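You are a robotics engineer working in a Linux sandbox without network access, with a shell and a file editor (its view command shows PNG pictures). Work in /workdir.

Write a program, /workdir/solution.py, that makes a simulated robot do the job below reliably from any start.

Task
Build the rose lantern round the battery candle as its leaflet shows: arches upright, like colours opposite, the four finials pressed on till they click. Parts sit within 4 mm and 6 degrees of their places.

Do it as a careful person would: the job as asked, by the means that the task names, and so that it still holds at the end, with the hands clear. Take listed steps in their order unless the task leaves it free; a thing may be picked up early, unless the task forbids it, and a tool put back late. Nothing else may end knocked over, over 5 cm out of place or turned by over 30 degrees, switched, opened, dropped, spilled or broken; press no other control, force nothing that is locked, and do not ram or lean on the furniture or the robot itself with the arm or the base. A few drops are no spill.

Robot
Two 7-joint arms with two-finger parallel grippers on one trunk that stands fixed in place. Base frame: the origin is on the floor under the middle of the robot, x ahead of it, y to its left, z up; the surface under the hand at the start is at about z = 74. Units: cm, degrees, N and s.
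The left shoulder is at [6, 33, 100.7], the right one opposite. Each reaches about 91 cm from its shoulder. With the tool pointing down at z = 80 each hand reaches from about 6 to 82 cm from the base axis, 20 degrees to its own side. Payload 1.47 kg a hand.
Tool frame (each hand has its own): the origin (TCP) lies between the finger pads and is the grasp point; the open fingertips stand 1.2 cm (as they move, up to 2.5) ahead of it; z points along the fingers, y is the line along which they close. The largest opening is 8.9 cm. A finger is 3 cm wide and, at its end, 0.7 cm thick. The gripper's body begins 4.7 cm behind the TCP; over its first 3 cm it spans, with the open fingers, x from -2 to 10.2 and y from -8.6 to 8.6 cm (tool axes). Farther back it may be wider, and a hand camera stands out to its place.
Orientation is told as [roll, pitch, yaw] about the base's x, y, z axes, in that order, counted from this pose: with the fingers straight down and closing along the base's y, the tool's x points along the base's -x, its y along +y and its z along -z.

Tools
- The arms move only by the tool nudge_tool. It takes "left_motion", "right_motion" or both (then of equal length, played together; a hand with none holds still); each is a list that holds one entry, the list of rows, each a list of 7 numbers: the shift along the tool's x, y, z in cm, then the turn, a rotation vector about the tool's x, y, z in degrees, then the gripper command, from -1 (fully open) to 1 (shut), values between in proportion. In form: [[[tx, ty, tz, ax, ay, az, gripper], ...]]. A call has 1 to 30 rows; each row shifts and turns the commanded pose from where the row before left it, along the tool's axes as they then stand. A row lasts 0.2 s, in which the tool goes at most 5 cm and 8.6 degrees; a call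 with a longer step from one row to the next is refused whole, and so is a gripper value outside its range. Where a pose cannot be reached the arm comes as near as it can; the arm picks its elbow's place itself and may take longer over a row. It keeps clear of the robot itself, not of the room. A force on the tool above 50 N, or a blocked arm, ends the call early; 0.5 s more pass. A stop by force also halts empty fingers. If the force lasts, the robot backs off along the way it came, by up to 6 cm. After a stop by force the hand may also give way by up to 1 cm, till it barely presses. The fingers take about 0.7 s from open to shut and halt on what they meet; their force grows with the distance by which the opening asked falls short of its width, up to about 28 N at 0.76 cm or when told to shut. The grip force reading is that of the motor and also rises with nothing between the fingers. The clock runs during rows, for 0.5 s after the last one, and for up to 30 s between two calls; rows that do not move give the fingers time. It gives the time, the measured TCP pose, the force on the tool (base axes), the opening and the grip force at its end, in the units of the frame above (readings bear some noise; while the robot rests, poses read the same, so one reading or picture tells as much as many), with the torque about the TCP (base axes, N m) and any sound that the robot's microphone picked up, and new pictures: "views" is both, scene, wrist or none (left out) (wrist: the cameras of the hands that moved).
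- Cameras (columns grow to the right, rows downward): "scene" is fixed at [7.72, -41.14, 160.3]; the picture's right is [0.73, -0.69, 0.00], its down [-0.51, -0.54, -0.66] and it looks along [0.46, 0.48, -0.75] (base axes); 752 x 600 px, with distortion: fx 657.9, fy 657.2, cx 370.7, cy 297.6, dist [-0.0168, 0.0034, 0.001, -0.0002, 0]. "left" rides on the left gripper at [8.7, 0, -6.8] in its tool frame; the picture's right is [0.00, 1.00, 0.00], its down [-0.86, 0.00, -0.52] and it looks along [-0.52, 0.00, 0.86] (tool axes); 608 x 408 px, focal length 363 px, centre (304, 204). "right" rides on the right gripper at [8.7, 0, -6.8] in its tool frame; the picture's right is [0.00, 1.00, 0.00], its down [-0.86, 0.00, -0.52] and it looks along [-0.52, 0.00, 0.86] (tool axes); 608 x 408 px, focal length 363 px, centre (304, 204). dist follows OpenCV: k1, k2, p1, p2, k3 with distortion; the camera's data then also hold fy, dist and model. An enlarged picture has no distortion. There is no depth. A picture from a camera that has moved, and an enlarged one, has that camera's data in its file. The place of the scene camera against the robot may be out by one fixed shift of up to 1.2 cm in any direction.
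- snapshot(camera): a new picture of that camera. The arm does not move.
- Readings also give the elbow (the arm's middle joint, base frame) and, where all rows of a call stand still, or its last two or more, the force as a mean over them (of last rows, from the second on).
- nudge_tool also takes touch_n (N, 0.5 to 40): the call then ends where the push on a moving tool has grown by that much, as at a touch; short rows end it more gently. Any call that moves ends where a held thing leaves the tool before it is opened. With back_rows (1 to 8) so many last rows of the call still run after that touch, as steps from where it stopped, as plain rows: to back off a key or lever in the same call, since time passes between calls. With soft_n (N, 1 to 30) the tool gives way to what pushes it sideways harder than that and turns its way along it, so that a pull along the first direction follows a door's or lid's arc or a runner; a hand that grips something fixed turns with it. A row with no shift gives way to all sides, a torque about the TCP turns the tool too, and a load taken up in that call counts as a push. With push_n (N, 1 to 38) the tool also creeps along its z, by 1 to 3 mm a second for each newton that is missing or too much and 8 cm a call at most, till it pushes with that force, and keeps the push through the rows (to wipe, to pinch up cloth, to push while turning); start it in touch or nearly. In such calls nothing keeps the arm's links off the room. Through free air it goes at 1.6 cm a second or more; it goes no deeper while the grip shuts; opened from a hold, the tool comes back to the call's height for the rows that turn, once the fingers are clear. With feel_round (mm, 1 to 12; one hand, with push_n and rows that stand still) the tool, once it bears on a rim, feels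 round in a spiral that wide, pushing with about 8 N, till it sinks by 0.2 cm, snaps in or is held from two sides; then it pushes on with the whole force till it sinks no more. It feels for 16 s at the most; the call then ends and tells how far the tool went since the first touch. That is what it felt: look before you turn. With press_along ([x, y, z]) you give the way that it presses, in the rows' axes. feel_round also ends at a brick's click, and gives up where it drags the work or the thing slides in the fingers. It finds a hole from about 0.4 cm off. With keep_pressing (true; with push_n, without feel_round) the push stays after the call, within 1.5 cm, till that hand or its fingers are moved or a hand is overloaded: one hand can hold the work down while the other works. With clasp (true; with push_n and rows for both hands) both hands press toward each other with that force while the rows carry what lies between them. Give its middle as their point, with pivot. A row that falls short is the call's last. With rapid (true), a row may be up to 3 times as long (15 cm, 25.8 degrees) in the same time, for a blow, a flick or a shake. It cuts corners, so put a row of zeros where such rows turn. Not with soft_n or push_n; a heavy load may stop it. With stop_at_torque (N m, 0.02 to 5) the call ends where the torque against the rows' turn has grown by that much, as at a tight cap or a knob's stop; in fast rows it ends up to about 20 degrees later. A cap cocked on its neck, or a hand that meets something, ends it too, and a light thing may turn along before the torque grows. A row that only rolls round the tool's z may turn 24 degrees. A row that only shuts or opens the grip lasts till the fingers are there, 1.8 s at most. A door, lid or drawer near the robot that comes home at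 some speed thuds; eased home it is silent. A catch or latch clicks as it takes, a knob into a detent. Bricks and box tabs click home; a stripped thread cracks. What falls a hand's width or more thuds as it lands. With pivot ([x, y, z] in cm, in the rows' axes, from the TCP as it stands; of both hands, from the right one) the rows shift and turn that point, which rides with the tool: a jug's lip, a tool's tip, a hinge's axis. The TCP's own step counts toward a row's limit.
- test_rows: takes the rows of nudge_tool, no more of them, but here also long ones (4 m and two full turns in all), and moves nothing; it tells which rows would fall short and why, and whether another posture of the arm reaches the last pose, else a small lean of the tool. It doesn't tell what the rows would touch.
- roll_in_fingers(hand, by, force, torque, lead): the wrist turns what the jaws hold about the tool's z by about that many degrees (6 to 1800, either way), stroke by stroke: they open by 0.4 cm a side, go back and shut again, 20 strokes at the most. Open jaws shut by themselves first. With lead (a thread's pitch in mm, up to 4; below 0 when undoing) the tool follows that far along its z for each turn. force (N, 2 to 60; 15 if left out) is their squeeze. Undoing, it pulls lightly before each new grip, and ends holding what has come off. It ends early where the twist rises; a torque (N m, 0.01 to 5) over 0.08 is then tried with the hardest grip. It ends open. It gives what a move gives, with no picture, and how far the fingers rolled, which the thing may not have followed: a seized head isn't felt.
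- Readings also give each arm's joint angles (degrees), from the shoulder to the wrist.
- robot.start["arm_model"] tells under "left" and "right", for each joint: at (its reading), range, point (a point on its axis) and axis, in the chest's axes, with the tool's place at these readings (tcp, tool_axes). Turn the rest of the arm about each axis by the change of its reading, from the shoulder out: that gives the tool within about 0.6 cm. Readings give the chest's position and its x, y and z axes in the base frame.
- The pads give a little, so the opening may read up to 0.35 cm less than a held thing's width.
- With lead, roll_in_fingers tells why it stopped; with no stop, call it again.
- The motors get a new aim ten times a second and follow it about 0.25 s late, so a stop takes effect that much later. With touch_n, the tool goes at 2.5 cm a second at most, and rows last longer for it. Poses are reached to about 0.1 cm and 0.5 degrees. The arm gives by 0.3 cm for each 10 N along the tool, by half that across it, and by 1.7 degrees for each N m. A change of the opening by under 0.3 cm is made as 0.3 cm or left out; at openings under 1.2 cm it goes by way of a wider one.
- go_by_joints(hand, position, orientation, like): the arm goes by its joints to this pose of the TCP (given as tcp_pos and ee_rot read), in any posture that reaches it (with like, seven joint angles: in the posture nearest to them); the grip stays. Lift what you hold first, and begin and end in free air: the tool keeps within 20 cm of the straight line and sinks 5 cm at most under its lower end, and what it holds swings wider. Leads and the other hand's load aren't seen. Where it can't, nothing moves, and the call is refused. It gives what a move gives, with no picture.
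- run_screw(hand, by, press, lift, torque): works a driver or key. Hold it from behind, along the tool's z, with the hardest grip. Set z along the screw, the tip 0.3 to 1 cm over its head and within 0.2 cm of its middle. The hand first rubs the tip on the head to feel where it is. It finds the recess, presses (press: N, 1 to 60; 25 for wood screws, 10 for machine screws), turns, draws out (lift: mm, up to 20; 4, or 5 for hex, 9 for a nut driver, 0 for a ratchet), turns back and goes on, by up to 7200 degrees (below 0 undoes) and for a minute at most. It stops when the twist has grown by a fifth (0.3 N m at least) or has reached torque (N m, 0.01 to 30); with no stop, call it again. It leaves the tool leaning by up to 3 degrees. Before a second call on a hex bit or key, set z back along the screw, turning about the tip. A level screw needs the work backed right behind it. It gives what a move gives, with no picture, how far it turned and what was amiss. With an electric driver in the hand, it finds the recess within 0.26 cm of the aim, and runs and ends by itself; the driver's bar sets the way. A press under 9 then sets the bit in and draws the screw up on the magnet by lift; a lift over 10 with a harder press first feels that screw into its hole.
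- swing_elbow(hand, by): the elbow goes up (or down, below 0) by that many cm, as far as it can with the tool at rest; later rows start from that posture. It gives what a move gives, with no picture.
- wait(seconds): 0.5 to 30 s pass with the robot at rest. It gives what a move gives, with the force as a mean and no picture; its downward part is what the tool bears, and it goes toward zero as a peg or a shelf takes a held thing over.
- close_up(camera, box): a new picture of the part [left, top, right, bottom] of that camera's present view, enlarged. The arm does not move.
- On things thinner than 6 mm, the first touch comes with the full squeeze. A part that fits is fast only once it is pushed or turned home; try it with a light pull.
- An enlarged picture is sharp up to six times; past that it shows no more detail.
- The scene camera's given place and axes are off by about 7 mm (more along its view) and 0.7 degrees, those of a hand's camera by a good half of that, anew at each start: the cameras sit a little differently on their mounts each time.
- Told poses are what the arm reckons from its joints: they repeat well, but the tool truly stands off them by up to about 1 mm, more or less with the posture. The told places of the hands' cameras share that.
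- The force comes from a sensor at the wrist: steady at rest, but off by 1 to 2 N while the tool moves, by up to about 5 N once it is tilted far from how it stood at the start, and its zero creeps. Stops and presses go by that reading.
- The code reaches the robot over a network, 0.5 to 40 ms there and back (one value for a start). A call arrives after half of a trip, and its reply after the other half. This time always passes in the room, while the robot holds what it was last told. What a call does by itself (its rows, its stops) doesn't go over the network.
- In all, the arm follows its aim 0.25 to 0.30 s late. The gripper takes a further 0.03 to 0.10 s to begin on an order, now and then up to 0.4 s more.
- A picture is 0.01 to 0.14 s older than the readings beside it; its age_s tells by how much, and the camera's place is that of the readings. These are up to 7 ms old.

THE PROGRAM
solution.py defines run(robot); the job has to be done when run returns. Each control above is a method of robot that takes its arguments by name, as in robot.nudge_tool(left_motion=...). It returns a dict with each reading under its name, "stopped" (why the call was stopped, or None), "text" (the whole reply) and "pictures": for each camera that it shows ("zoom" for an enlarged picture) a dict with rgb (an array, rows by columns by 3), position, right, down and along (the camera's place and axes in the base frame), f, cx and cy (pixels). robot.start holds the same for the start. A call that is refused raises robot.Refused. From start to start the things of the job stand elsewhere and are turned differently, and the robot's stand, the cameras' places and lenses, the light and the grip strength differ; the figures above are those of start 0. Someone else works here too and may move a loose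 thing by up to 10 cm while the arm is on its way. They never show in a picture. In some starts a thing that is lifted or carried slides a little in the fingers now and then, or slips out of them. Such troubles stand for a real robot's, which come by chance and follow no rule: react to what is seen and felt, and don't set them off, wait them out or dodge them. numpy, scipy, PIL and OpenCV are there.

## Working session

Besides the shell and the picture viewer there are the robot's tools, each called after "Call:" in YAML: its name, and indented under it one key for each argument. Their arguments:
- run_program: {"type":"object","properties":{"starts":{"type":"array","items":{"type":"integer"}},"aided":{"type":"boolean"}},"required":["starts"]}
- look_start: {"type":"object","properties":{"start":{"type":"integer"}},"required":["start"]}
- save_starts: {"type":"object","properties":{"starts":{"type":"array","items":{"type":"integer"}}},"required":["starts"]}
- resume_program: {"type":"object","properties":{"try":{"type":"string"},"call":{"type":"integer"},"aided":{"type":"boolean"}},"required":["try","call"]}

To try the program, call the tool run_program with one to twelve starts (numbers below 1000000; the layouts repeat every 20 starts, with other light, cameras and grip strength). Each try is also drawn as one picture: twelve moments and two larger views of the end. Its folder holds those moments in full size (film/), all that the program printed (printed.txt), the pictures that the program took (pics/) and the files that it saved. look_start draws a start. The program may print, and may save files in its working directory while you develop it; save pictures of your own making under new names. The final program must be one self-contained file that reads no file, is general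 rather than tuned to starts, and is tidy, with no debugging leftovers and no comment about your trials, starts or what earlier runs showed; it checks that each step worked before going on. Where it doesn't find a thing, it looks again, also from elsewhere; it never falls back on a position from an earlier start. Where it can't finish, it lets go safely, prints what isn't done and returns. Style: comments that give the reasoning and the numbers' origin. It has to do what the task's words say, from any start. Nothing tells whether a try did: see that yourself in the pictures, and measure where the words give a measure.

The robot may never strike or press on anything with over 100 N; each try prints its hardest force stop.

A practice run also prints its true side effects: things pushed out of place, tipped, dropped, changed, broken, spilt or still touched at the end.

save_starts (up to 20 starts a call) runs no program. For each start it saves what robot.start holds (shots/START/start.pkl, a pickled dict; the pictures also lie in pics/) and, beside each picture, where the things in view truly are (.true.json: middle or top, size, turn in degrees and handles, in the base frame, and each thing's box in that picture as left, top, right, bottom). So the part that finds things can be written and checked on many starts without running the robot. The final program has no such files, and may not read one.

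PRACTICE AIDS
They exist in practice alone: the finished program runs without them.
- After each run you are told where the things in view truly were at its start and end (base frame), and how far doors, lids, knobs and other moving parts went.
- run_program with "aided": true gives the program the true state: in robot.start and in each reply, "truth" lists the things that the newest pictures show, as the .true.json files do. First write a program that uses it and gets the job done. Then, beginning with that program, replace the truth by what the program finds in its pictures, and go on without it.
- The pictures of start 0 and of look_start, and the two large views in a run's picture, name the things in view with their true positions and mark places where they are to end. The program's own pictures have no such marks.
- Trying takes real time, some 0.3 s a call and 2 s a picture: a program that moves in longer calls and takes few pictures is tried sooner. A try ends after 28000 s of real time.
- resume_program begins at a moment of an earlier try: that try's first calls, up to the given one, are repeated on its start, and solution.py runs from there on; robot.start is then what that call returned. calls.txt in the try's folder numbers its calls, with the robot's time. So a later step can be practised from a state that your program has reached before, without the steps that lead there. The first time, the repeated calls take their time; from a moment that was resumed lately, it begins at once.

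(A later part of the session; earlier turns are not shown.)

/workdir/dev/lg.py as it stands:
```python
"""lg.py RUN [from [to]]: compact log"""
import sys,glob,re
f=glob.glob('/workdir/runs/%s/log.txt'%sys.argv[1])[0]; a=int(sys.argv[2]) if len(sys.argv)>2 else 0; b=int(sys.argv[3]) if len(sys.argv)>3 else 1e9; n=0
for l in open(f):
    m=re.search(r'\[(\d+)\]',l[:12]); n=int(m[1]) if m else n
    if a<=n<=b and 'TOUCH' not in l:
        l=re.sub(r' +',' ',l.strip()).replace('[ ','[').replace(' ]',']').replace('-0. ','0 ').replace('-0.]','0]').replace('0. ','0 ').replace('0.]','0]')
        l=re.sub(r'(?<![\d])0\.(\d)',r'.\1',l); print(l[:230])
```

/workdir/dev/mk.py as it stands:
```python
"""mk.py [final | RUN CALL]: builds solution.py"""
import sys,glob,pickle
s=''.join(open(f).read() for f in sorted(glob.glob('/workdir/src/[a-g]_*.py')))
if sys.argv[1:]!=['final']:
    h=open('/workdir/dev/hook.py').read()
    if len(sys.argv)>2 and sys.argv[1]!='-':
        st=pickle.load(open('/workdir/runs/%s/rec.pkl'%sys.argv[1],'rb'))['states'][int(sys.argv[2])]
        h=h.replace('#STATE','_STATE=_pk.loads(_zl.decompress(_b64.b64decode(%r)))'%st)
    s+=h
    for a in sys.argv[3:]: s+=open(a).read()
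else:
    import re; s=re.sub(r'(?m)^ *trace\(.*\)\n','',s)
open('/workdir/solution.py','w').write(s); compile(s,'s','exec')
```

Call:
run_program:
  starts: [212,213,214,215,216,217,218,219,223,224,227,230]

```text
start 212: the program ran to its end; ended at 992 s after 517 calls; force stops 0; side effects: none; picture: runs/041_start212/film.png
truly, at the start (base frame, cm): lantern plinth middle [62.1, 1.6, 75.2], turned 102.0 degrees; grooved post middle [55.0, 17.0, 81.3], turned -90.0 degrees; red window panel middle [55.2, 27.0, 79.5], turned -90.0 degrees; grooved post middle [60.0, 17.0, 81.3], turned -90.0 degrees; green window panel middle [60.2, 27.0, 79.5], turned -90.0 degrees; grooved post middle [65.0, 17.0, 81.3], turned -90.0 degrees; red window panel middle [65.2, 27.0, 79.5], turned -90.0 degrees; grooved post middle [70.0, 17.0, 81.3], turned -90.0 degrees; green window panel middle [70.2, 27.0, 79.5], turned -90.0 degrees; lantern crown middle [67.0, -16.8, 75.6], turned -90.0 degrees; battery candle middle [71.3, -28.7, 76.3], turned 59.0 degrees; finial middle [52.7, -10.8, 75.2], turned -64.0 degrees; finial middle [60.3, -25.5, 75.2], turned 166.0 degrees; finial middle [56.5, -16.1, 75.2], turned -23.0 degrees; finial middle [83.1, -22.1, 74.8], turned 78.0 degrees; lantern parts tray middle [63.0, -20.3, 74.6], turned -90.0 degrees
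truly, at the end (base frame, cm): lantern plinth middle [62.2, 1.6, 75.2], turned 102.0 degrees; grooved post middle [56.8, 5.0, 81.5], turned -78.0 degrees; red window panel middle [63.2, -2.8, 81.3], turned 12.0 degrees; grooved post middle [58.7, -3.8, 81.5], turned -167.0 degrees; green window panel middle [66.5, 2.5, 81.3], turned -78.0 degrees; grooved post middle [65.6, 6.9, 81.5], turned -78.0 degrees; red window panel middle [61.3, 6.0, 81.3], turned 12.0 degrees; grooved post middle [67.5, -1.9, 81.5], turned -78.0 degrees; green window panel middle [57.8, 0.6, 81.3], turned -78.0 degrees; lantern crown middle [62.2, 1.6, 86.8], turned -78.0 degrees; battery candle middle [62.2, 1.6, 77.8], turned 12.0 degrees; finial middle [58.7, -3.8, 88.5], turned 58.0 degrees; finial middle [56.8, 5.0, 88.5], turned 116.0 degrees; finial middle [65.6, 6.9, 88.5], turned 119.0 degrees; finial middle [67.5, -1.9, 88.5], turned 88.0 degrees; folded cream t-shirt middle [60.5, -45.4, 77.1], turned -89.0 degrees
[517] Done: the lantern is built.

start 213: the program ran to its end; ended at 1084 s after 563 calls; force stops 0; side effects: none; picture: runs/041_start213/film.png
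truly, at the start (base frame, cm): lantern plinth middle [55.0, -2.0, 75.2], turned -175.0 degrees; grooved post middle [50.0, 12.0, 81.3], turned -90.0 degrees; red window panel middle [50.2, 22.0, 79.5], turned -90.0 degrees; grooved post middle [55.0, 12.0, 81.3], turned -90.0 degrees; green window panel middle [55.2, 22.0, 79.5], turned -90.0 degrees; grooved post middle [60.0, 12.0, 81.3], turned -90.0 degrees; red window panel middle [60.2, 22.0, 79.5], turned -90.0 degrees; grooved post middle [65.0, 12.0, 81.3], turned -90.0 degrees; green window panel middle [65.2, 22.0, 79.5], turned -90.0 degrees; lantern crown middle [62.0, -21.8, 75.6], turned -90.0 degrees; battery candle middle [65.7, -34.2, 76.3], turned -167.0 degrees; finial middle [52.9, -16.4, 75.2], turned 68.0 degrees; finial middle [57.5, -29.9, 75.2], turned 62.0 degrees; finial middle [49.3, -34.0, 75.2], turned 98.0 degrees; finial middle [47.4, -30.0, 75.2], turned -49.0 degrees; panel rack middle [57.5, 18.0, 75.0], turned -90.0 degrees
truly, at the end (base frame, cm): lantern plinth middle [54.9, -2.0, 75.2], turned -174.0 degrees; grooved post middle [50.0, 2.0, 81.5], turned -85.0 degrees; red window panel middle [55.4, -6.5, 81.3], turned 5.0 degrees; grooved post middle [59.8, -6.0, 81.5], turned -84.0 degrees; green window panel middle [59.4, -1.6, 81.3], turned -85.0 degrees; grooved post middle [59.0, 2.9, 81.5], turned -84.0 degrees; red window panel middle [54.6, 2.5, 81.3], turned 5.0 degrees; grooved post middle [50.9, -6.9, 81.5], turned -175.0 degrees; green window panel middle [50.5, -2.5, 81.3], turned -84.0 degrees; lantern crown middle [54.9, -2.0, 86.8], turned -84.0 degrees; battery candle middle [55.0, -2.0, 77.8], turned -42.0 degrees; finial middle [50.9, -6.9, 88.5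], turned 20.0 degrees; finial middle [59.8, -6.0, 88.5], turned 52.0 degrees; finial middle [59.0, 2.9, 88.5], turned 80.0 degrees; finial middle [50.0, 2.0, 88.5], turned 49.0 degrees; folded cream t-shirt middle [55.5, -50.4, 77.1], turned -89.0 degrees
[563] Done: the lantern is built.

start 214: the program ran to its end; ended at 1176 s after 601 calls; force stops 0; side effects: none; picture: runs/041_start214/film.png
truly, at the start (base frame, cm): lantern plinth middle [64.8, 2.0, 75.2], turned -52.0 degrees; grooved post middle [55.0, 17.0, 81.3], turned -90.0 degrees; red window panel middle [55.2, 27.0, 79.5], turned -90.0 degrees; grooved post middle [60.0, 17.0, 81.3], turned -90.0 degrees; green window panel middle [60.2, 27.0, 79.5], turned -90.0 degrees; grooved post middle [65.0, 17.0, 81.3], turned -90.0 degrees; red window panel middle [65.2, 27.0, 79.5], turned -90.0 degrees; grooved post middle [70.0, 17.0, 81.3], turned -90.0 degrees; green window panel middle [70.2, 27.0, 79.5], turned -90.0 degrees; lantern crown middle [67.0, -16.8, 75.6], turned -90.0 degrees; battery candle middle [56.1, -29.2, 76.3], turned -14.0 degrees; finial middle [46.7, -6.0, 74.8], turned -151.0 degrees; finial middle [56.0, -20.9, 75.2], turned 171.0 degrees; finial middle [72.5, -29.3, 75.2], turned 141.0 degrees; finial middle [72.8, -25.8, 75.2], turned 85.0 degrees; lantern parts tray middle [63.0, -20.3, 74.6], turned -90.0 degrees
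truly, at the end (base frame, cm): lantern plinth middle [64.9, 2.1, 75.2], turned -52.0 degrees; grooved post middle [64.1, -4.3, 81.5], turned -142.0 degrees; red window panel middle [62.2, 5.6, 81.3], turned 38.0 degrees; grooved post middle [71.2, 1.3, 81.5], turned -142.0 degrees; green window panel middle [61.3, -0.8, 81.3], turned -52.0 degrees; grooved post middle [58.6, 2.9, 81.5], turned -142.0 degrees; red window panel middle [67.7, -1.5, 81.3], turned -142.0 degrees; grooved post middle [65.7, 8.4, 81.5], turned -142.0 degrees; green window panel middle [68.5, 4.8, 81.3], turned -52.0 degrees; lantern crown middle [64.8, 2.1, 86.8], turned -52.0 degrees; battery candle middle [64.9, 2.1, 77.8], turned -34.0 degrees; finial middle [58.5, 2.9, 88.5], turned -23.0 degrees; finial middle [64.1, -4.3, 88.5], turned 53.0 degrees; finial middle [65.7, 8.4, 88.5], turned 140.0 degrees; finial middle [71.2, 1.3, 88.5], turned 86.0 degrees; folded cream t-shirt middle [60.5, -45.4, 77.1], turned -89.0 degrees
[601] Done: the lantern is built.

start 215: the program ran to its end; ended at 937 s after 485 calls; force stops 0; side effects: none; picture: runs/041_start215/film.png
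truly, at the start (base frame, cm): lantern plinth middle [62.4, -1.2, 75.2], turned -90.0 degrees; grooved post middle [55.0, 12.0, 81.3], turned -90.0 degrees; red window panel middle [55.2, 22.0, 79.5], turned -90.0 degrees; grooved post middle [60.0, 12.0, 81.3], turned -90.0 degrees; green window panel middle [60.2, 22.0, 79.5], turned -90.0 degrees; grooved post middle [65.0, 12.0, 81.3], turned -90.0 degrees; red window panel middle [65.2, 22.0, 79.5], turned -90.0 degrees; grooved post middle [70.0, 12.0, 81.3], turned -90.0 degrees; green window panel middle [70.2, 22.0, 79.5], turned -90.0 degrees; lantern crown middle [67.0, -21.8, 75.6], turned -90.0 degrees; battery candle middle [67.0, -32.5, 76.3], turned -90.0 degrees; finial middle [46.5, -11.5, 74.8], turned 102.0 degrees; finial middle [55.5, -22.8, 75.6], turned -90.0 degrees; finial middle [56.4, -30.8, 75.2], turned -172.0 degrees; finial middle [59.3, -34.5, 75.2], turned 13.0 degrees; panel rack middle [62.5, 18.0, 75.0], turned -90.0 degrees
truly, at the end (base frame, cm): lantern plinth middle [62.4, -1.3, 75.2], turned -90.0 degrees; grooved post middle [66.9, -5.8, 81.5], turned -90.0 degrees; red window panel middle [62.5, 3.2, 81.3], turned -1.0 degrees; grooved post middle [57.9, -5.7, 81.5], turned 180.0 degrees; green window panel middle [58.0, -1.3, 81.3], turned -90.0 degrees; grooved post middle [66.9, 3.2, 81.5], turned -91.0 degrees; red window panel middle [62.4, -5.8, 81.3], turned -1.0 degrees; grooved post middle [57.9, 3.3, 81.5], turned -90.0 degrees; green window panel middle [66.9, -1.4, 81.3], turned -91.0 degrees; lantern crown middle [62.5, -1.2, 86.8], turned -90.0 degrees; battery candle middle [62.5, -1.2, 77.8], turned -121.0 degrees; finial middle [57.9, -5.7, 88.5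], turned 31.0 degrees; finial middle [66.9, -5.8, 88.5], turned -61.0 degrees; finial middle [57.9, 3.3, 88.5], turned -13.0 degrees; finial middle [66.9, 3.2, 88.5], turned 43.0 degrees; folded cream t-shirt middle [60.5, -50.4, 77.1], turned -89.0 degrees
[485] Done: the lantern is built.

start 216: the program ran to its end; ended at 1079 s after 570 calls; force stops 0; side effects: none; picture: runs/041_start216/film.png
truly, at the start (base frame, cm): lantern plinth middle [63.9, -11.9, 75.2], turned -173.0 degrees; grooved post middle [50.0, 2.0, 81.3], turned -90.0 degrees; red window panel middle [50.2, 12.0, 79.5], turned -90.0 degrees; grooved post middle [55.0, 2.0, 81.3], turned -90.0 degrees; green window panel middle [55.2, 12.0, 79.5], turned -90.0 degrees; grooved post middle [60.0, 2.0, 81.3], turned -90.0 degrees; red window panel middle [60.2, 12.0, 79.5], turned -90.0 degrees; grooved post middle [65.0, 2.0, 81.3], turned -90.0 degrees; green window panel middle [65.2, 12.0, 79.5], turned -90.0 degrees; lantern crown middle [62.0, -31.8, 75.6], turned -90.0 degrees; battery candle middle [49.3, -33.5, 76.3], turned -47.0 degrees; finial middle [40.6, -22.6, 74.8], turned 133.0 degrees; finial middle [51.1, -40.5, 75.2], turned 33.0 degrees; finial middle [54.2, -44.8, 75.2], turned 4.0 degrees; finial middle [55.0, -41.3, 75.2], turned 67.0 degrees; panel rack middle [57.5, 8.0, 75.0], turned -90.0 degrees
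truly, at the end (base frame, cm): lantern plinth middle [64.0, -11.9, 75.2], turned -173.0 degrees; grooved post middle [69.0, -15.8, 81.5], turned -83.0 degrees; red window panel middle [63.4, -7.4, 81.3], turned -172.0 degrees; grooved post middle [60.1, -16.9, 81.5], turned -83.0 degrees; green window panel middle [68.5, -11.3, 81.3], turned -83.0 degrees; grooved post middle [59.0, -8.0, 81.5], turned -83.0 degrees; red window panel middle [64.6, -16.3, 81.3], turned -173.0 degrees; grooved post middle [67.9, -6.9, 81.5], turned -83.0 degrees; green window panel middle [59.6, -12.4, 81.3], turned -83.0 degrees; lantern crown middle [64.0, -11.9, 86.8], turned -83.0 degrees; battery candle middle [64.1, -11.9, 77.8], turned -38.0 degrees; finial middle [59.0, -8.0, 88.5], turned 69.0 degrees; finial middle [69.0, -15.8, 88.5], turned -127.0 degrees; finial middle [60.1, -16.9, 88.5], turned -128.0 degrees; finial middle [67.9, -6.9, 88.5], turned -98.0 degrees; folded cream t-shirt middle [55.5, -60.5, 77.1], turned -89.0 degrees
[570] Done: the lantern is built.

start 217: the program ran to its end; ended at 1117 s after 570 calls; force stops 0; side effects: none; picture: runs/041_start217/film.png
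truly, at the start (base frame, cm): lantern plinth middle [61.4, 2.2, 75.2], turned -77.0 degrees; grooved post middle [55.0, 17.0, 81.3], turned -90.0 degrees; red window panel middle [55.2, 27.0, 79.5], turned -90.0 degrees; grooved post middle [60.0, 17.0, 81.3], turned -90.0 degrees; green window panel middle [60.2, 27.0, 79.5], turned -90.0 degrees; grooved post middle [65.0, 17.0, 81.3], turned -90.0 degrees; red window panel middle [65.2, 27.0, 79.5], turned -90.0 degrees; grooved post middle [70.0, 17.0, 81.3], turned -90.0 degrees; green window panel middle [70.2, 27.0, 79.5], turned -90.0 degrees; lantern crown middle [67.0, -16.8, 75.6], turned -90.0 degrees; battery candle middle [56.8, -27.0, 76.3], turned -95.0 degrees; finial middle [42.5, -14.4, 74.8], turned -149.0 degrees; finial middle [52.8, -21.9, 75.2], turned 48.0 degrees; finial middle [74.0, -28.9, 75.2], turned 46.0 degrees; finial middle [55.0, -17.5, 75.2], turned 63.0 degrees; panel rack middle [62.5, 23.0, 75.0], turned -90.0 degrees
truly, at the end (base frame, cm): lantern plinth middle [61.3, 2.2, 75.2], turned -77.0 degrees; grooved post middle [58.0, -3.2, 81.5], turned -168.0 degrees; red window panel middle [62.4, -2.2, 81.3], turned 13.0 degrees; grooved post middle [66.7, -1.2, 81.5], turned -77.0 degrees; green window panel middle [65.8, 3.2, 81.3], turned -77.0 degrees; grooved post middle [64.7, 7.6, 81.5], turned -76.0 degrees; red window panel middle [60.4, 6.5, 81.3], turned 13.0 degrees; grooved post middle [56.0, 5.6, 81.5], turned -77.0 degrees; green window panel middle [57.0, 1.1, 81.3], turned -77.0 degrees; lantern crown middle [61.3, 2.2, 86.8], turned -77.0 degrees; battery candle middle [61.4, 2.3, 77.8], turned -112.0 degrees; finial middle [55.9, 5.6, 88.5], turned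 -1.0 degrees; finial middle [64.7, 7.6, 88.5], turned -89.0 degrees; finial middle [66.7, -1.2, 88.5], turned 28.0 degrees; finial middle [58.0, -3.2, 88.5], turned -65.0 degrees; folded cream t-shirt middle [60.5, -45.4, 77.1], turned -89.0 degrees
[570] Done: the lantern is built.

start 218: the program ran to its end; ended at 1435 s after 704 calls; force stops 0; side effects: none; picture: runs/041_start218/film.png
truly, at the start (base frame, cm): lantern plinth middle [60.2, 7.4, 75.2], turned -19.0 degrees; grooved post middle [50.0, 22.0, 81.3], turned -90.0 degrees; red window panel middle [50.2, 32.0, 79.5], turned -90.0 degrees; grooved post middle [55.0, 22.0, 81.3], turned -90.0 degrees; green window panel middle [55.2, 32.0, 79.5], turned -90.0 degrees; grooved post middle [60.0, 22.0, 81.3], turned -90.0 degrees; red window panel middle [60.2, 32.0, 79.5], turned -90.0 degrees; grooved post middle [65.0, 22.0, 81.3], turned -90.0 degrees; green window panel middle [65.2, 32.0, 79.5], turned -90.0 degrees; lantern crown middle [62.0, -11.8, 75.6], turned -90.0 degrees; battery candle middle [48.2, -23.2, 76.3], turned -115.0 degrees; finial middle [41.6, -14.6, 74.8], turned 74.0 degrees; finial middle [53.6, -16.1, 75.2], turned 163.0 degrees; finial middle [56.5, -25.1, 75.2], turned -100.0 degrees; finial middle [67.5, -24.7, 75.2], turned 149.0 degrees; panel rack middle [57.5, 28.0, 75.0], turned -90.0 degrees
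truly, at the end (base frame, cm): lantern plinth middle [60.2, 7.5, 75.2], turned -18.0 degrees; grooved post middle [57.4, 13.2, 81.5], turned -108.0 degrees; red window panel middle [61.7, 11.7, 81.3], turned -18.0 degrees; grooved post middle [65.9, 10.3, 81.5], turned -108.0 degrees; green window panel middle [64.5, 6.1, 81.3], turned -109.0 degrees; grooved post middle [54.5, 4.6, 81.5], turned 72.0 degrees; red window panel middle [58.8, 3.2, 81.3], turned -18.0 degrees; grooved post middle [63.0, 1.8, 81.5], turned -108.0 degrees; green window panel middle [55.9, 9.0, 81.3], turned 71.0 degrees; lantern crown middle [60.2, 7.5, 86.8], turned 71.0 degrees; battery candle middle [60.2, 7.5, 77.8], turned -75.0 degrees; finial middle [54.5, 4.6, 88.5], turned -94.0 degrees; finial middle [63.0, 1.8, 88.5], turned 58.0 degrees; finial middle [65.9, 10.3, 88.5], turned 88.0 degrees; finial middle [57.4, 13.2, 88.5], turned 91.0 degrees; folded cream t-shirt middle [55.5, -40.4, 77.1], turned -89.0 degrees
[704] Done: the lantern is built.

start 219: the program ran to its end; ended at 1211 s after 650 calls; force stops 0; side effects: none; picture: runs/041_start219/film.png
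truly, at the start (base frame, cm): lantern plinth middle [63.8, 7.6, 75.2], turned 172.0 degrees; grooved post middle [50.0, 22.0, 81.3], turned -90.0 degrees; red window panel middle [50.2, 32.0, 79.5], turned -90.0 degrees; grooved post middle [55.0, 22.0, 81.3], turned -90.0 degrees; green window panel middle [55.2, 32.0, 79.5], turned -90.0 degrees; grooved post middle [60.0, 22.0, 81.3], turned -90.0 degrees; red window panel middle [60.2, 32.0, 79.5], turned -90.0 degrees; grooved post middle [65.0, 22.0, 81.3], turned -90.0 degrees; green window panel middle [65.2, 32.0, 79.5], turned -90.0 degrees; lantern crown middle [62.0, -11.8, 75.6], turned -90.0 degrees; battery candle middle [63.0, -24.5, 76.3], turned 144.0 degrees; finial middle [36.0, -14.8, 74.8], turned -13.0 degrees; finial middle [77.7, -27.8, 74.8], turned -116.0 degrees; finial middle [47.4, -20.1, 75.2], turned -117.0 degrees; finial middle [53.2, -13.0, 75.2], turned -88.0 degrees; panel rack middle [57.5, 28.0, 75.0], turned -90.0 degrees
truly, at the end (base frame, cm): lantern plinth middle [63.8, 7.5, 75.2], turned 172.0 degrees; grooved post middle [58.7, 3.7, 81.5], turned -98.0 degrees; red window panel middle [63.1, 3.1, 81.3], turned -8.0 degrees; grooved post middle [59.9, 12.6, 81.5], turned -98.0 degrees; green window panel middle [68.2, 6.9, 81.3], turned -98.0 degrees; grooved post middle [67.6, 2.5, 81.5], turned -98.0 degrees; red window panel middle [64.5, 11.9, 81.3], turned -8.0 degrees; grooved post middle [68.8, 11.4, 81.5], turned -98.0 degrees; green window panel middle [59.3, 8.2, 81.3], turned -98.0 degrees; lantern crown middle [63.7, 7.5, 86.8], turned -98.0 degrees; battery candle middle [63.8, 7.5, 77.8], turned 76.0 degrees; finial middle [58.7, 3.7, 88.5], turned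 -85.0 degrees; finial middle [59.9, 12.6, 88.5], turned 97.0 degrees; finial middle [67.6, 2.5, 88.5], turned -84.0 degrees; finial middle [68.8, 11.4, 88.5], turned 37.0 degrees; folded cream t-shirt middle [55.5, -40.4, 77.1], turned -89.0 degrees
[650] Done: the lantern is built.

start 223: the program ran to its end; ended at 999 s after 520 calls; force stops 0; side effects: none; picture: runs/041_start223/film.png
truly, at the start (base frame, cm): lantern plinth middle [57.5, -3.4, 75.2], turned -107.0 degrees; grooved post middle [55.2, 12.4, 81.3], turned -94.0 degrees; red window panel middle [56.1, 22.4, 79.5], turned -94.0 degrees; grooved post middle [60.1, 12.1, 81.3], turned -94.0 degrees; green window panel middle [61.1, 22.0, 79.5], turned -94.0 degrees; grooved post middle [65.1, 11.7, 81.3], turned -94.0 degrees; red window panel middle [66.1, 21.6, 79.5], turned -94.0 degrees; grooved post middle [70.1, 11.3, 81.3], turned -94.0 degrees; green window panel middle [71.1, 21.2, 79.5], turned -94.0 degrees; lantern crown middle [67.0, -21.8, 75.6], turned -90.0 degrees; battery candle middle [61.0, -33.9, 76.3], turned -152.0 degrees; finial middle [43.1, -15.6, 74.8], turned 100.0 degrees; finial middle [55.0, -33.9, 75.2], turned 156.0 degrees; finial middle [70.6, -33.9, 75.2], turned -169.0 degrees; finial middle [52.5, -20.6, 75.2], turned -52.0 degrees; lantern parts tray middle [63.0, -25.3, 74.6], turned -90.0 degrees
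truly, at the end (base frame, cm): lantern plinth middle [57.5, -3.4, 75.2], turned -107.0 degrees; grooved post middle [51.9, -6.4, 81.5], turned -107.0 degrees; red window panel middle [61.9, -4.7, 81.3], turned -107.0 degrees; grooved post middle [60.5, -9.0, 81.5], turned -107.0 degrees; green window panel middle [56.3, -7.7, 81.3], turned -17.0 degrees; grooved post middle [63.2, -0.4, 81.5], turned -107.0 degrees; red window panel middle [53.3, -2.1, 81.3], turned -107.0 degrees; grooved post middle [54.6, 2.2, 81.5], turned -107.0 degrees; green window panel middle [59.0, 0.9, 81.3], turned -17.0 degrees; lantern crown middle [57.5, -3.4, 86.8], turned -107.0 degrees; battery candle middle [57.6, -3.4, 77.8], turned -20.0 degrees; finial middle [63.2, -0.4, 88.5], turned 72.0 degrees; finial middle [51.9, -6.4, 88.5], turned -63.0 degrees; finial middle [60.5, -9.0, 88.5], turned -31.0 degrees; finial middle [54.6, 2.2, 88.5], turned -2.0 degrees; folded cream t-shirt middle [60.5, -50.4, 77.1], turned -89.0 degrees
[520] Done: the lantern is built.

start 224: the program ran to its end; ended at 958 s after 508 calls; force stops 0; side effects: none; picture: runs/041_start224/film.png
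truly, at the start (base frame, cm): lantern plinth middle [66.9, 2.3, 75.2], turned -157.0 degrees; grooved post middle [55.0, 17.0, 81.3], turned -90.0 degrees; red window panel middle [55.2, 27.0, 79.5], turned -90.0 degrees; grooved post middle [60.0, 17.0, 81.3], turned -90.0 degrees; green window panel middle [60.2, 27.0, 79.5], turned -90.0 degrees; grooved post middle [65.0, 17.0, 81.3], turned -90.0 degrees; red window panel middle [65.2, 27.0, 79.5], turned -90.0 degrees; grooved post middle [70.0, 17.0, 81.3], turned -90.0 degrees; green window panel middle [70.2, 27.0, 79.5], turned -90.0 degrees; lantern crown middle [67.0, -16.8, 75.6], turned -90.0 degrees; battery candle middle [67.0, -27.5, 76.3], turned -90.0 degrees; finial middle [39.7, -8.8, 74.8], turned 85.0 degrees; finial middle [57.6, -22.7, 75.2], turned -13.0 degrees; finial middle [52.3, -25.2, 75.2], turned 0.0 degrees; finial middle [56.4, -13.5, 75.2], turned -54.0 degrees; lantern parts tray middle [63.0, -20.3, 74.6], turned -90.0 degrees
truly, at the end (base frame, cm): lantern plinth middle [66.9, 2.3, 75.2], turned -157.0 degrees; grooved post middle [61.0, 4.7, 81.5], turned -157.0 degrees; red window panel middle [62.8, 0.5, 81.3], turned -66.0 degrees; grooved post middle [64.6, -3.6, 81.5], turned -157.0 degrees; green window panel middle [65.2, 6.4, 81.3], turned 23.0 degrees; grooved post middle [69.3, 8.2, 81.5], turned -157.0 degrees; red window panel middle [71.1, 4.1, 81.3], turned -67.0 degrees; grooved post middle [72.8, 0.0, 81.5], turned -157.0 degrees; green window panel middle [68.7, -1.9, 81.3], turned 23.0 degrees; lantern crown middle [67.0, 2.3, 86.8], turned -67.0 degrees; battery candle middle [66.9, 2.4, 77.8], turned -127.0 degrees; finial middle [61.0, 4.7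, 88.5], turned -35.0 degrees; finial middle [72.8, 0.0, 88.5], turned 98.0 degrees; finial middle [69.3, 8.2, 88.5], turned 45.0 degrees; finial middle [64.6, -3.6, 88.5], turned -82.0 degrees; folded cream t-shirt middle [60.5, -45.4, 77.1], turned -89.0 degrees
[508] Done: the lantern is built.

start 227: the program ran to its end; ended at 1019 s after 543 calls; force stops 0; side effects: none; picture: runs/041_start227/film.png
truly, at the start (base frame, cm): lantern plinth middle [56.0, 1.6, 75.2], turned -35.0 degrees; grooved post middle [50.3, 17.9, 81.3], turned -95.0 degrees; red window panel middle [51.4, 27.9, 79.5], turned -95.0 degrees; grooved post middle [55.3, 17.5, 81.3], turned -95.0 degrees; green window panel middle [56.4, 27.4, 79.5], turned -95.0 degrees; grooved post middle [60.3, 17.0, 81.3], turned -95.0 degrees; red window panel middle [61.4, 27.0, 79.5], turned -95.0 degrees; grooved post middle [65.2, 16.6, 81.3], turned -95.0 degrees; green window panel middle [66.3, 26.5, 79.5], turned -95.0 degrees; lantern crown middle [62.0, -16.8, 75.6], turned -90.0 degrees; battery candle middle [51.6, -27.4, 76.3], turned -14.0 degrees; finial middle [39.6, -22.1, 74.8], turned -139.0 degrees; finial middle [50.8, -22.1, 75.2], turned -75.0 degrees; finial middle [56.6, -25.9, 75.2], turned 13.0 degrees; finial middle [68.7, -27.0, 75.2], turned 139.0 degrees; lantern parts tray middle [58.0, -20.3, 74.6], turned -90.0 degrees
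truly, at the end (base frame, cm): lantern plinth middle [56.0, 1.6, 75.2], turned -35.0 degrees; grooved post middle [57.1, -4.6, 81.5], turned -125.0 degrees; red window panel middle [59.7, -0.9, 81.3], turned 55.0 degrees; grooved post middle [54.9, 7.9, 81.5], turned -125.0 degrees; green window panel middle [58.7, 5.3, 81.3], turned -35.0 degrees; grooved post middle [62.3, 2.7, 81.5], turned -125.0 degrees; red window panel middle [52.3, 4.3, 81.3], turned 55.0 degrees; grooved post middle [49.7, 0.5, 81.5], turned -125.0 degrees; green window panel middle [53.5, -2.0, 81.3], turned -35.0 degrees; lantern crown middle [56.1, 1.6, 86.8], turned -36.0 degrees; battery candle middle [56.1, 1.6, 77.8], turned -49.0 degrees; finial middle [49.7, 0.5, 88.5], turned 100.0 degrees; finial middle [62.3, 2.7, 88.5], turned 70.0 degrees; finial middle [57.1, -4.6, 88.5], turned 68.0 degrees; finial middle [54.9, 7.9, 88.5], turned 100.0 degrees; folded cream t-shirt middle [55.5, -45.4, 77.1], turned -89.0 degrees
[543] Done: the lantern is built.

start 230: the program ran to its end; ended at 1011 s after 535 calls; force stops 0; side effects: none; picture: runs/041_start230/film.png
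truly, at the start (base frame, cm): lantern plinth middle [62.8, -2.1, 75.2], turned 67.0 degrees; grooved post middle [59.5, 13.0, 81.3], turned -95.0 degrees; grooved post middle [64.5, 12.6, 81.3], turned -95.0 degrees; grooved post middle [69.5, 12.2, 81.3], turned -95.0 degrees; red window panel middle [70.6, 22.1, 79.5], turned -95.0 degrees; grooved post middle [74.5, 11.7, 81.3], turned -95.0 degrees; green window panel middle [75.5, 21.7, 79.5], turned -95.0 degrees; lantern crown middle [72.0, -21.8, 75.6], turned -90.0 degrees; battery candle middle [74.7, -34.2, 76.3], turned 101.0 degrees; finial middle [47.9, -13.1, 74.8], turned 130.0 degrees; finial middle [57.7, -23.0, 75.2], turned -133.0 degrees; finial middle [64.3, -35.4, 75.2], turned 23.0 degrees; finial middle [59.9, -26.9, 75.2], turned 42.0 degrees; lantern parts tray middle [68.0, -25.3, 74.6], turned -90.0 degrees
truly, at the end (base frame, cm): lantern plinth middle [62.8, -2.2, 75.2], turned 67.0 degrees; grooved post middle [68.7, 0.2, 81.5], turned -113.0 degrees; red window panel middle [66.9, -4.0, 81.3], turned -114.0 degrees; grooved post middle [60.5, 3.8, 81.5], turned -114.0 degrees; green window panel middle [64.6, 1.9, 81.3], turned -24.0 degrees; grooved post middle [56.9, -4.5, 81.5], turned -113.0 degrees; red window panel middle [58.7, -0.3, 81.3], turned -114.0 degrees; grooved post middle [65.1, -8.1, 81.5], turned -113.0 degrees; green window panel middle [61.1, -6.3, 81.3], turned -24.0 degrees; lantern crown middle [62.8, -2.1, 86.8], turned -24.0 degrees; battery candle middle [62.9, -2.1, 77.8], turned -132.0 degrees; finial middle [56.9, -4.5, 88.5], turned 35.0 degrees; finial middle [60.5, 3.8, 88.5], turned -40.0 degrees; finial middle [65.1, -8.1, 88.5], turned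 -3.0 degrees; finial middle [68.7, 0.2, 88.5], turned 21.0 degrees; folded cream t-shirt middle [65.5, -50.4, 77.1], turned -89.0 degrees
[535] Done: the lantern is built.
```

```bash
cd /workdir; for d in runs/041_*; do echo "$d snaps=$(grep -c "'snap'" $d/log.txt) $(grep -h "Looking again\|Trying another\|PUSH\|DRAG\|PRESSTOP" $d/log.txt | cut -c1-70 | tr '\n' ';')"; done; for d in runs/041_*; do echo "== $d"; cat $d/printed.txt | cut -c1-160 | head -20; done
```

```text
runs/041_start212 snaps=4    [272] PUSH finial?(52.9,-10.6,75.3|L89 h-65) [ 2.6 -1.5  0. ];
runs/041_start213 snaps=4    [273] PUSH finial?(47.3,-30.0,75.3|L89 h-139) [2.9 0.8 0. ];
runs/041_start214 snaps=4 Looking again: the candle isn't where it was seen.;Looking again: the red panel isn't where it was seen.;   [461] PUSH finial?(72.7,-29.4,75.2|L90 h-129) [-2.6  1.5  0. ];
runs/041_start215 snaps=4 
runs/041_start216 snaps=4 Looking again: the candle isn't where it was seen.;   [426] PUSH finial?(54.4,-44.5,75.2|L89 h-42) [-2.6  1.5  0. ];
runs/041_start217 snaps=4    [492] PUSH finial?(74.0,-29.0,75.2|L89 h-43) [-2.6  1.5  0. ];
runs/041_start218 snaps=4 Looking again: the post slipped out of the fingers.;Looking again: the green panel slipped out of the fingers.;Looking again: the green panel isn't where it was seen.;Looking again: the crown slipped out of the fingers.;
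runs/041_start219 snaps=4    [415] PUSH finial?(47.4,-20.3,75.3|L89 h-138) [2.9 0.8 0. ];   [559] PUSH finial?(77.6,-27.9,74.9|L89 h-115) [-2.9  0.8  0. ];   [561] DRAG finial?(77.6,-27.9,74.9|L89 h-115) [-2.9  0.8  0. ];Trying another way: the left hand has no free way.;   [563] PUSH finial?(77.6,-27.8,74.9|L89 h-115) [-2.9  0.8  0. ];   [564] DRAG finial?(77.6,-27.8,74.9|L89 h-115) [-2.9  0.8  0. ];Trying another way: the left hand has no free way.;   [566] PUSH finial?(77.6,-27.9,74.9|L89 h-115) [-2.9  0.8  0. ];   [567] DRAG finial?(77.6,-27.9,74.9|L89 h-115) [-2.9  0.8  0. ];Looking again: the left hand has no free way.;
runs/041_start223 snaps=4 
runs/041_start224 snaps=4 
runs/041_start227 snaps=4 
runs/041_start230 snaps=4 
== runs/041_start212
[517] Done: the lantern is built.
== runs/041_start213
[563] Done: the lantern is built.
== runs/041_start214
[601] Done: the lantern is built.
== runs/041_start215
[485] Done: the lantern is built.
== runs/041_start216
[570] Done: the lantern is built.
== runs/041_start217
[570] Done: the lantern is built.
== runs/041_start218
[704] Done: the lantern is built.
== runs/041_start219
[650] Done: the lantern is built.
== runs/041_start223
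[520] Done: the lantern is built.
== runs/041_start224
[508] Done: the lantern is built.
== runs/041_start227
[543] Done: the lantern is built.
== runs/041_start230
[535] Done: the lantern is built.
```

```bash
cd /workdir; python dev/mk.py final; wc solution.py; python -c "import ast;ast.parse(open('solution.py').read())"; grep -n "trace\|open(\|pickle\|truth" solution.py | head
```

```text
  2158  15209 118441 solution.py
1560:            found = [Part(shape, pose) for pose in poses if self.in_the_open(pose.p) and lean(pose) < LEANING]
1582:                 if self.in_the_open(pose.p) and all(flat_distance(pose.p, p) > 2 for p in flames)]
1606:    def in_the_open(self, p):
```

```bash
cd /workdir; python dev/lg.py runs/041_start219 555 600 2>&1 | cut -c1-220 | head -90
```

```text
Traceback (most recent call last):
  File "/workdir/dev/lg.py", line 3, in <module>
    f=glob.glob('/workdir/runs/%s/log.txt'%sys.argv[1])[0]; a=int(sys.argv[2]) if len(sys.argv)>2 else 0; b=int(sys.argv[3]) if len(sys.argv)>3 else 1e9; n=0
      ~~~~~~~~~~~~~~~~~~~~~~~~~~~~~~~~~~~~~~~~~~~~~~~~~^^^
IndexError: list index out of range
```

```bash
cd /workdir; grep -n "DRAG\|PUSH\|no free way\|Trying another" src/*.py; wc -l src/*.py
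```

```text
src/b_hand.py:219:        raise NoWay(f"the {self.side} hand has no free way")
src/b_hand.py:228:        raise NoWay(f"the {self.side} hand has no free way")
src/g_job.py:529:                print(f"{'Looking again' if stale else 'Trying another way'}: {trouble}.")
   232 src/a_base.py
   250 src/b_hand.py
   219 src/c_shapes.py
   506 src/d_vision.py
   122 src/e_grips.py
   283 src/f_cell.py
   552 src/g_job.py
    20 src/t_survey.py
  2184 total
```

```bash
cd /workdir; python dev/lg.py 041_start219 555 600 2>&1 | cut -c1-220 | head -90
```

```text
[559] fit finial 94 [.04 .02 0] [0 -.1 4.1]
[559] examined finial(77.6,-27.9,74.9|L89 h-115)
[559] PUSH finial?(77.6,-27.9,74.9|L89 h-115) [-2.9 .8 0]
[561] trouble in poise: the left hand has no free way
[561] DRAG finial?(77.6,-27.9,74.9|L89 h-115) [-2.9 .8 0]
[561] trouble in poise: the left hand has no free way
Trying another way: the left hand has no free way.
== [561] t=1046.0 add finial
[563] fit finial 94 [.03 .02 0] [0 0 4.2]
[563] examined finial(77.6,-27.8,74.9|L89 h-115)
[563] PUSH finial?(77.6,-27.8,74.9|L89 h-115) [-2.9 .8 0]
[564] trouble in poise: the left hand has no free way
[564] DRAG finial?(77.6,-27.8,74.9|L89 h-115) [-2.9 .8 0]
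[564] trouble in poise: the left hand has no free way
Trying another way: the left hand has no free way.
== [564] t=1053.0 add finial
[566] fit finial 94 [.04 .02 0] [0 -.1 4.3]
[566] examined finial(77.6,-27.9,74.9|L89 h-115)
[566] PUSH finial?(77.6,-27.9,74.9|L89 h-115) [-2.9 .8 0]
[567] trouble in poise: the left hand has no free way
[567] DRAG finial?(77.6,-27.9,74.9|L89 h-115) [-2.9 .8 0]
[567] trouble in poise: the left hand has no free way
Looking again: the left hand has no free way.
[585] found plinth(63.7,7.5,75.2|82) finial?(77.4,-28.0,75.2|0)
== [585] t=1081.3 add finial
[587] fit finial 94 [.01 .02 0] [0 0 3.9]
[587] examined finial(77.6,-27.9,74.8|L90 h-116)
pick right finial(77.6,-27.9,74.8|L90 h-116) tool yaw -116 tilt 22 C3
[591] fit finial 95 [-.01 .01 .01] [0 0 .3]
[592] at [0 .07 -.08] rot [-.2 0 .1] F [.8 .3 0] w 3.29
[593] at [.01 .04 .05] rot [-.2 0 .1] F [.7 .7 .3] w 1.67
[599] at [-.01 .07 .01] rot [-.1 0 0] F [.6 .8 .6] w 1.67
```

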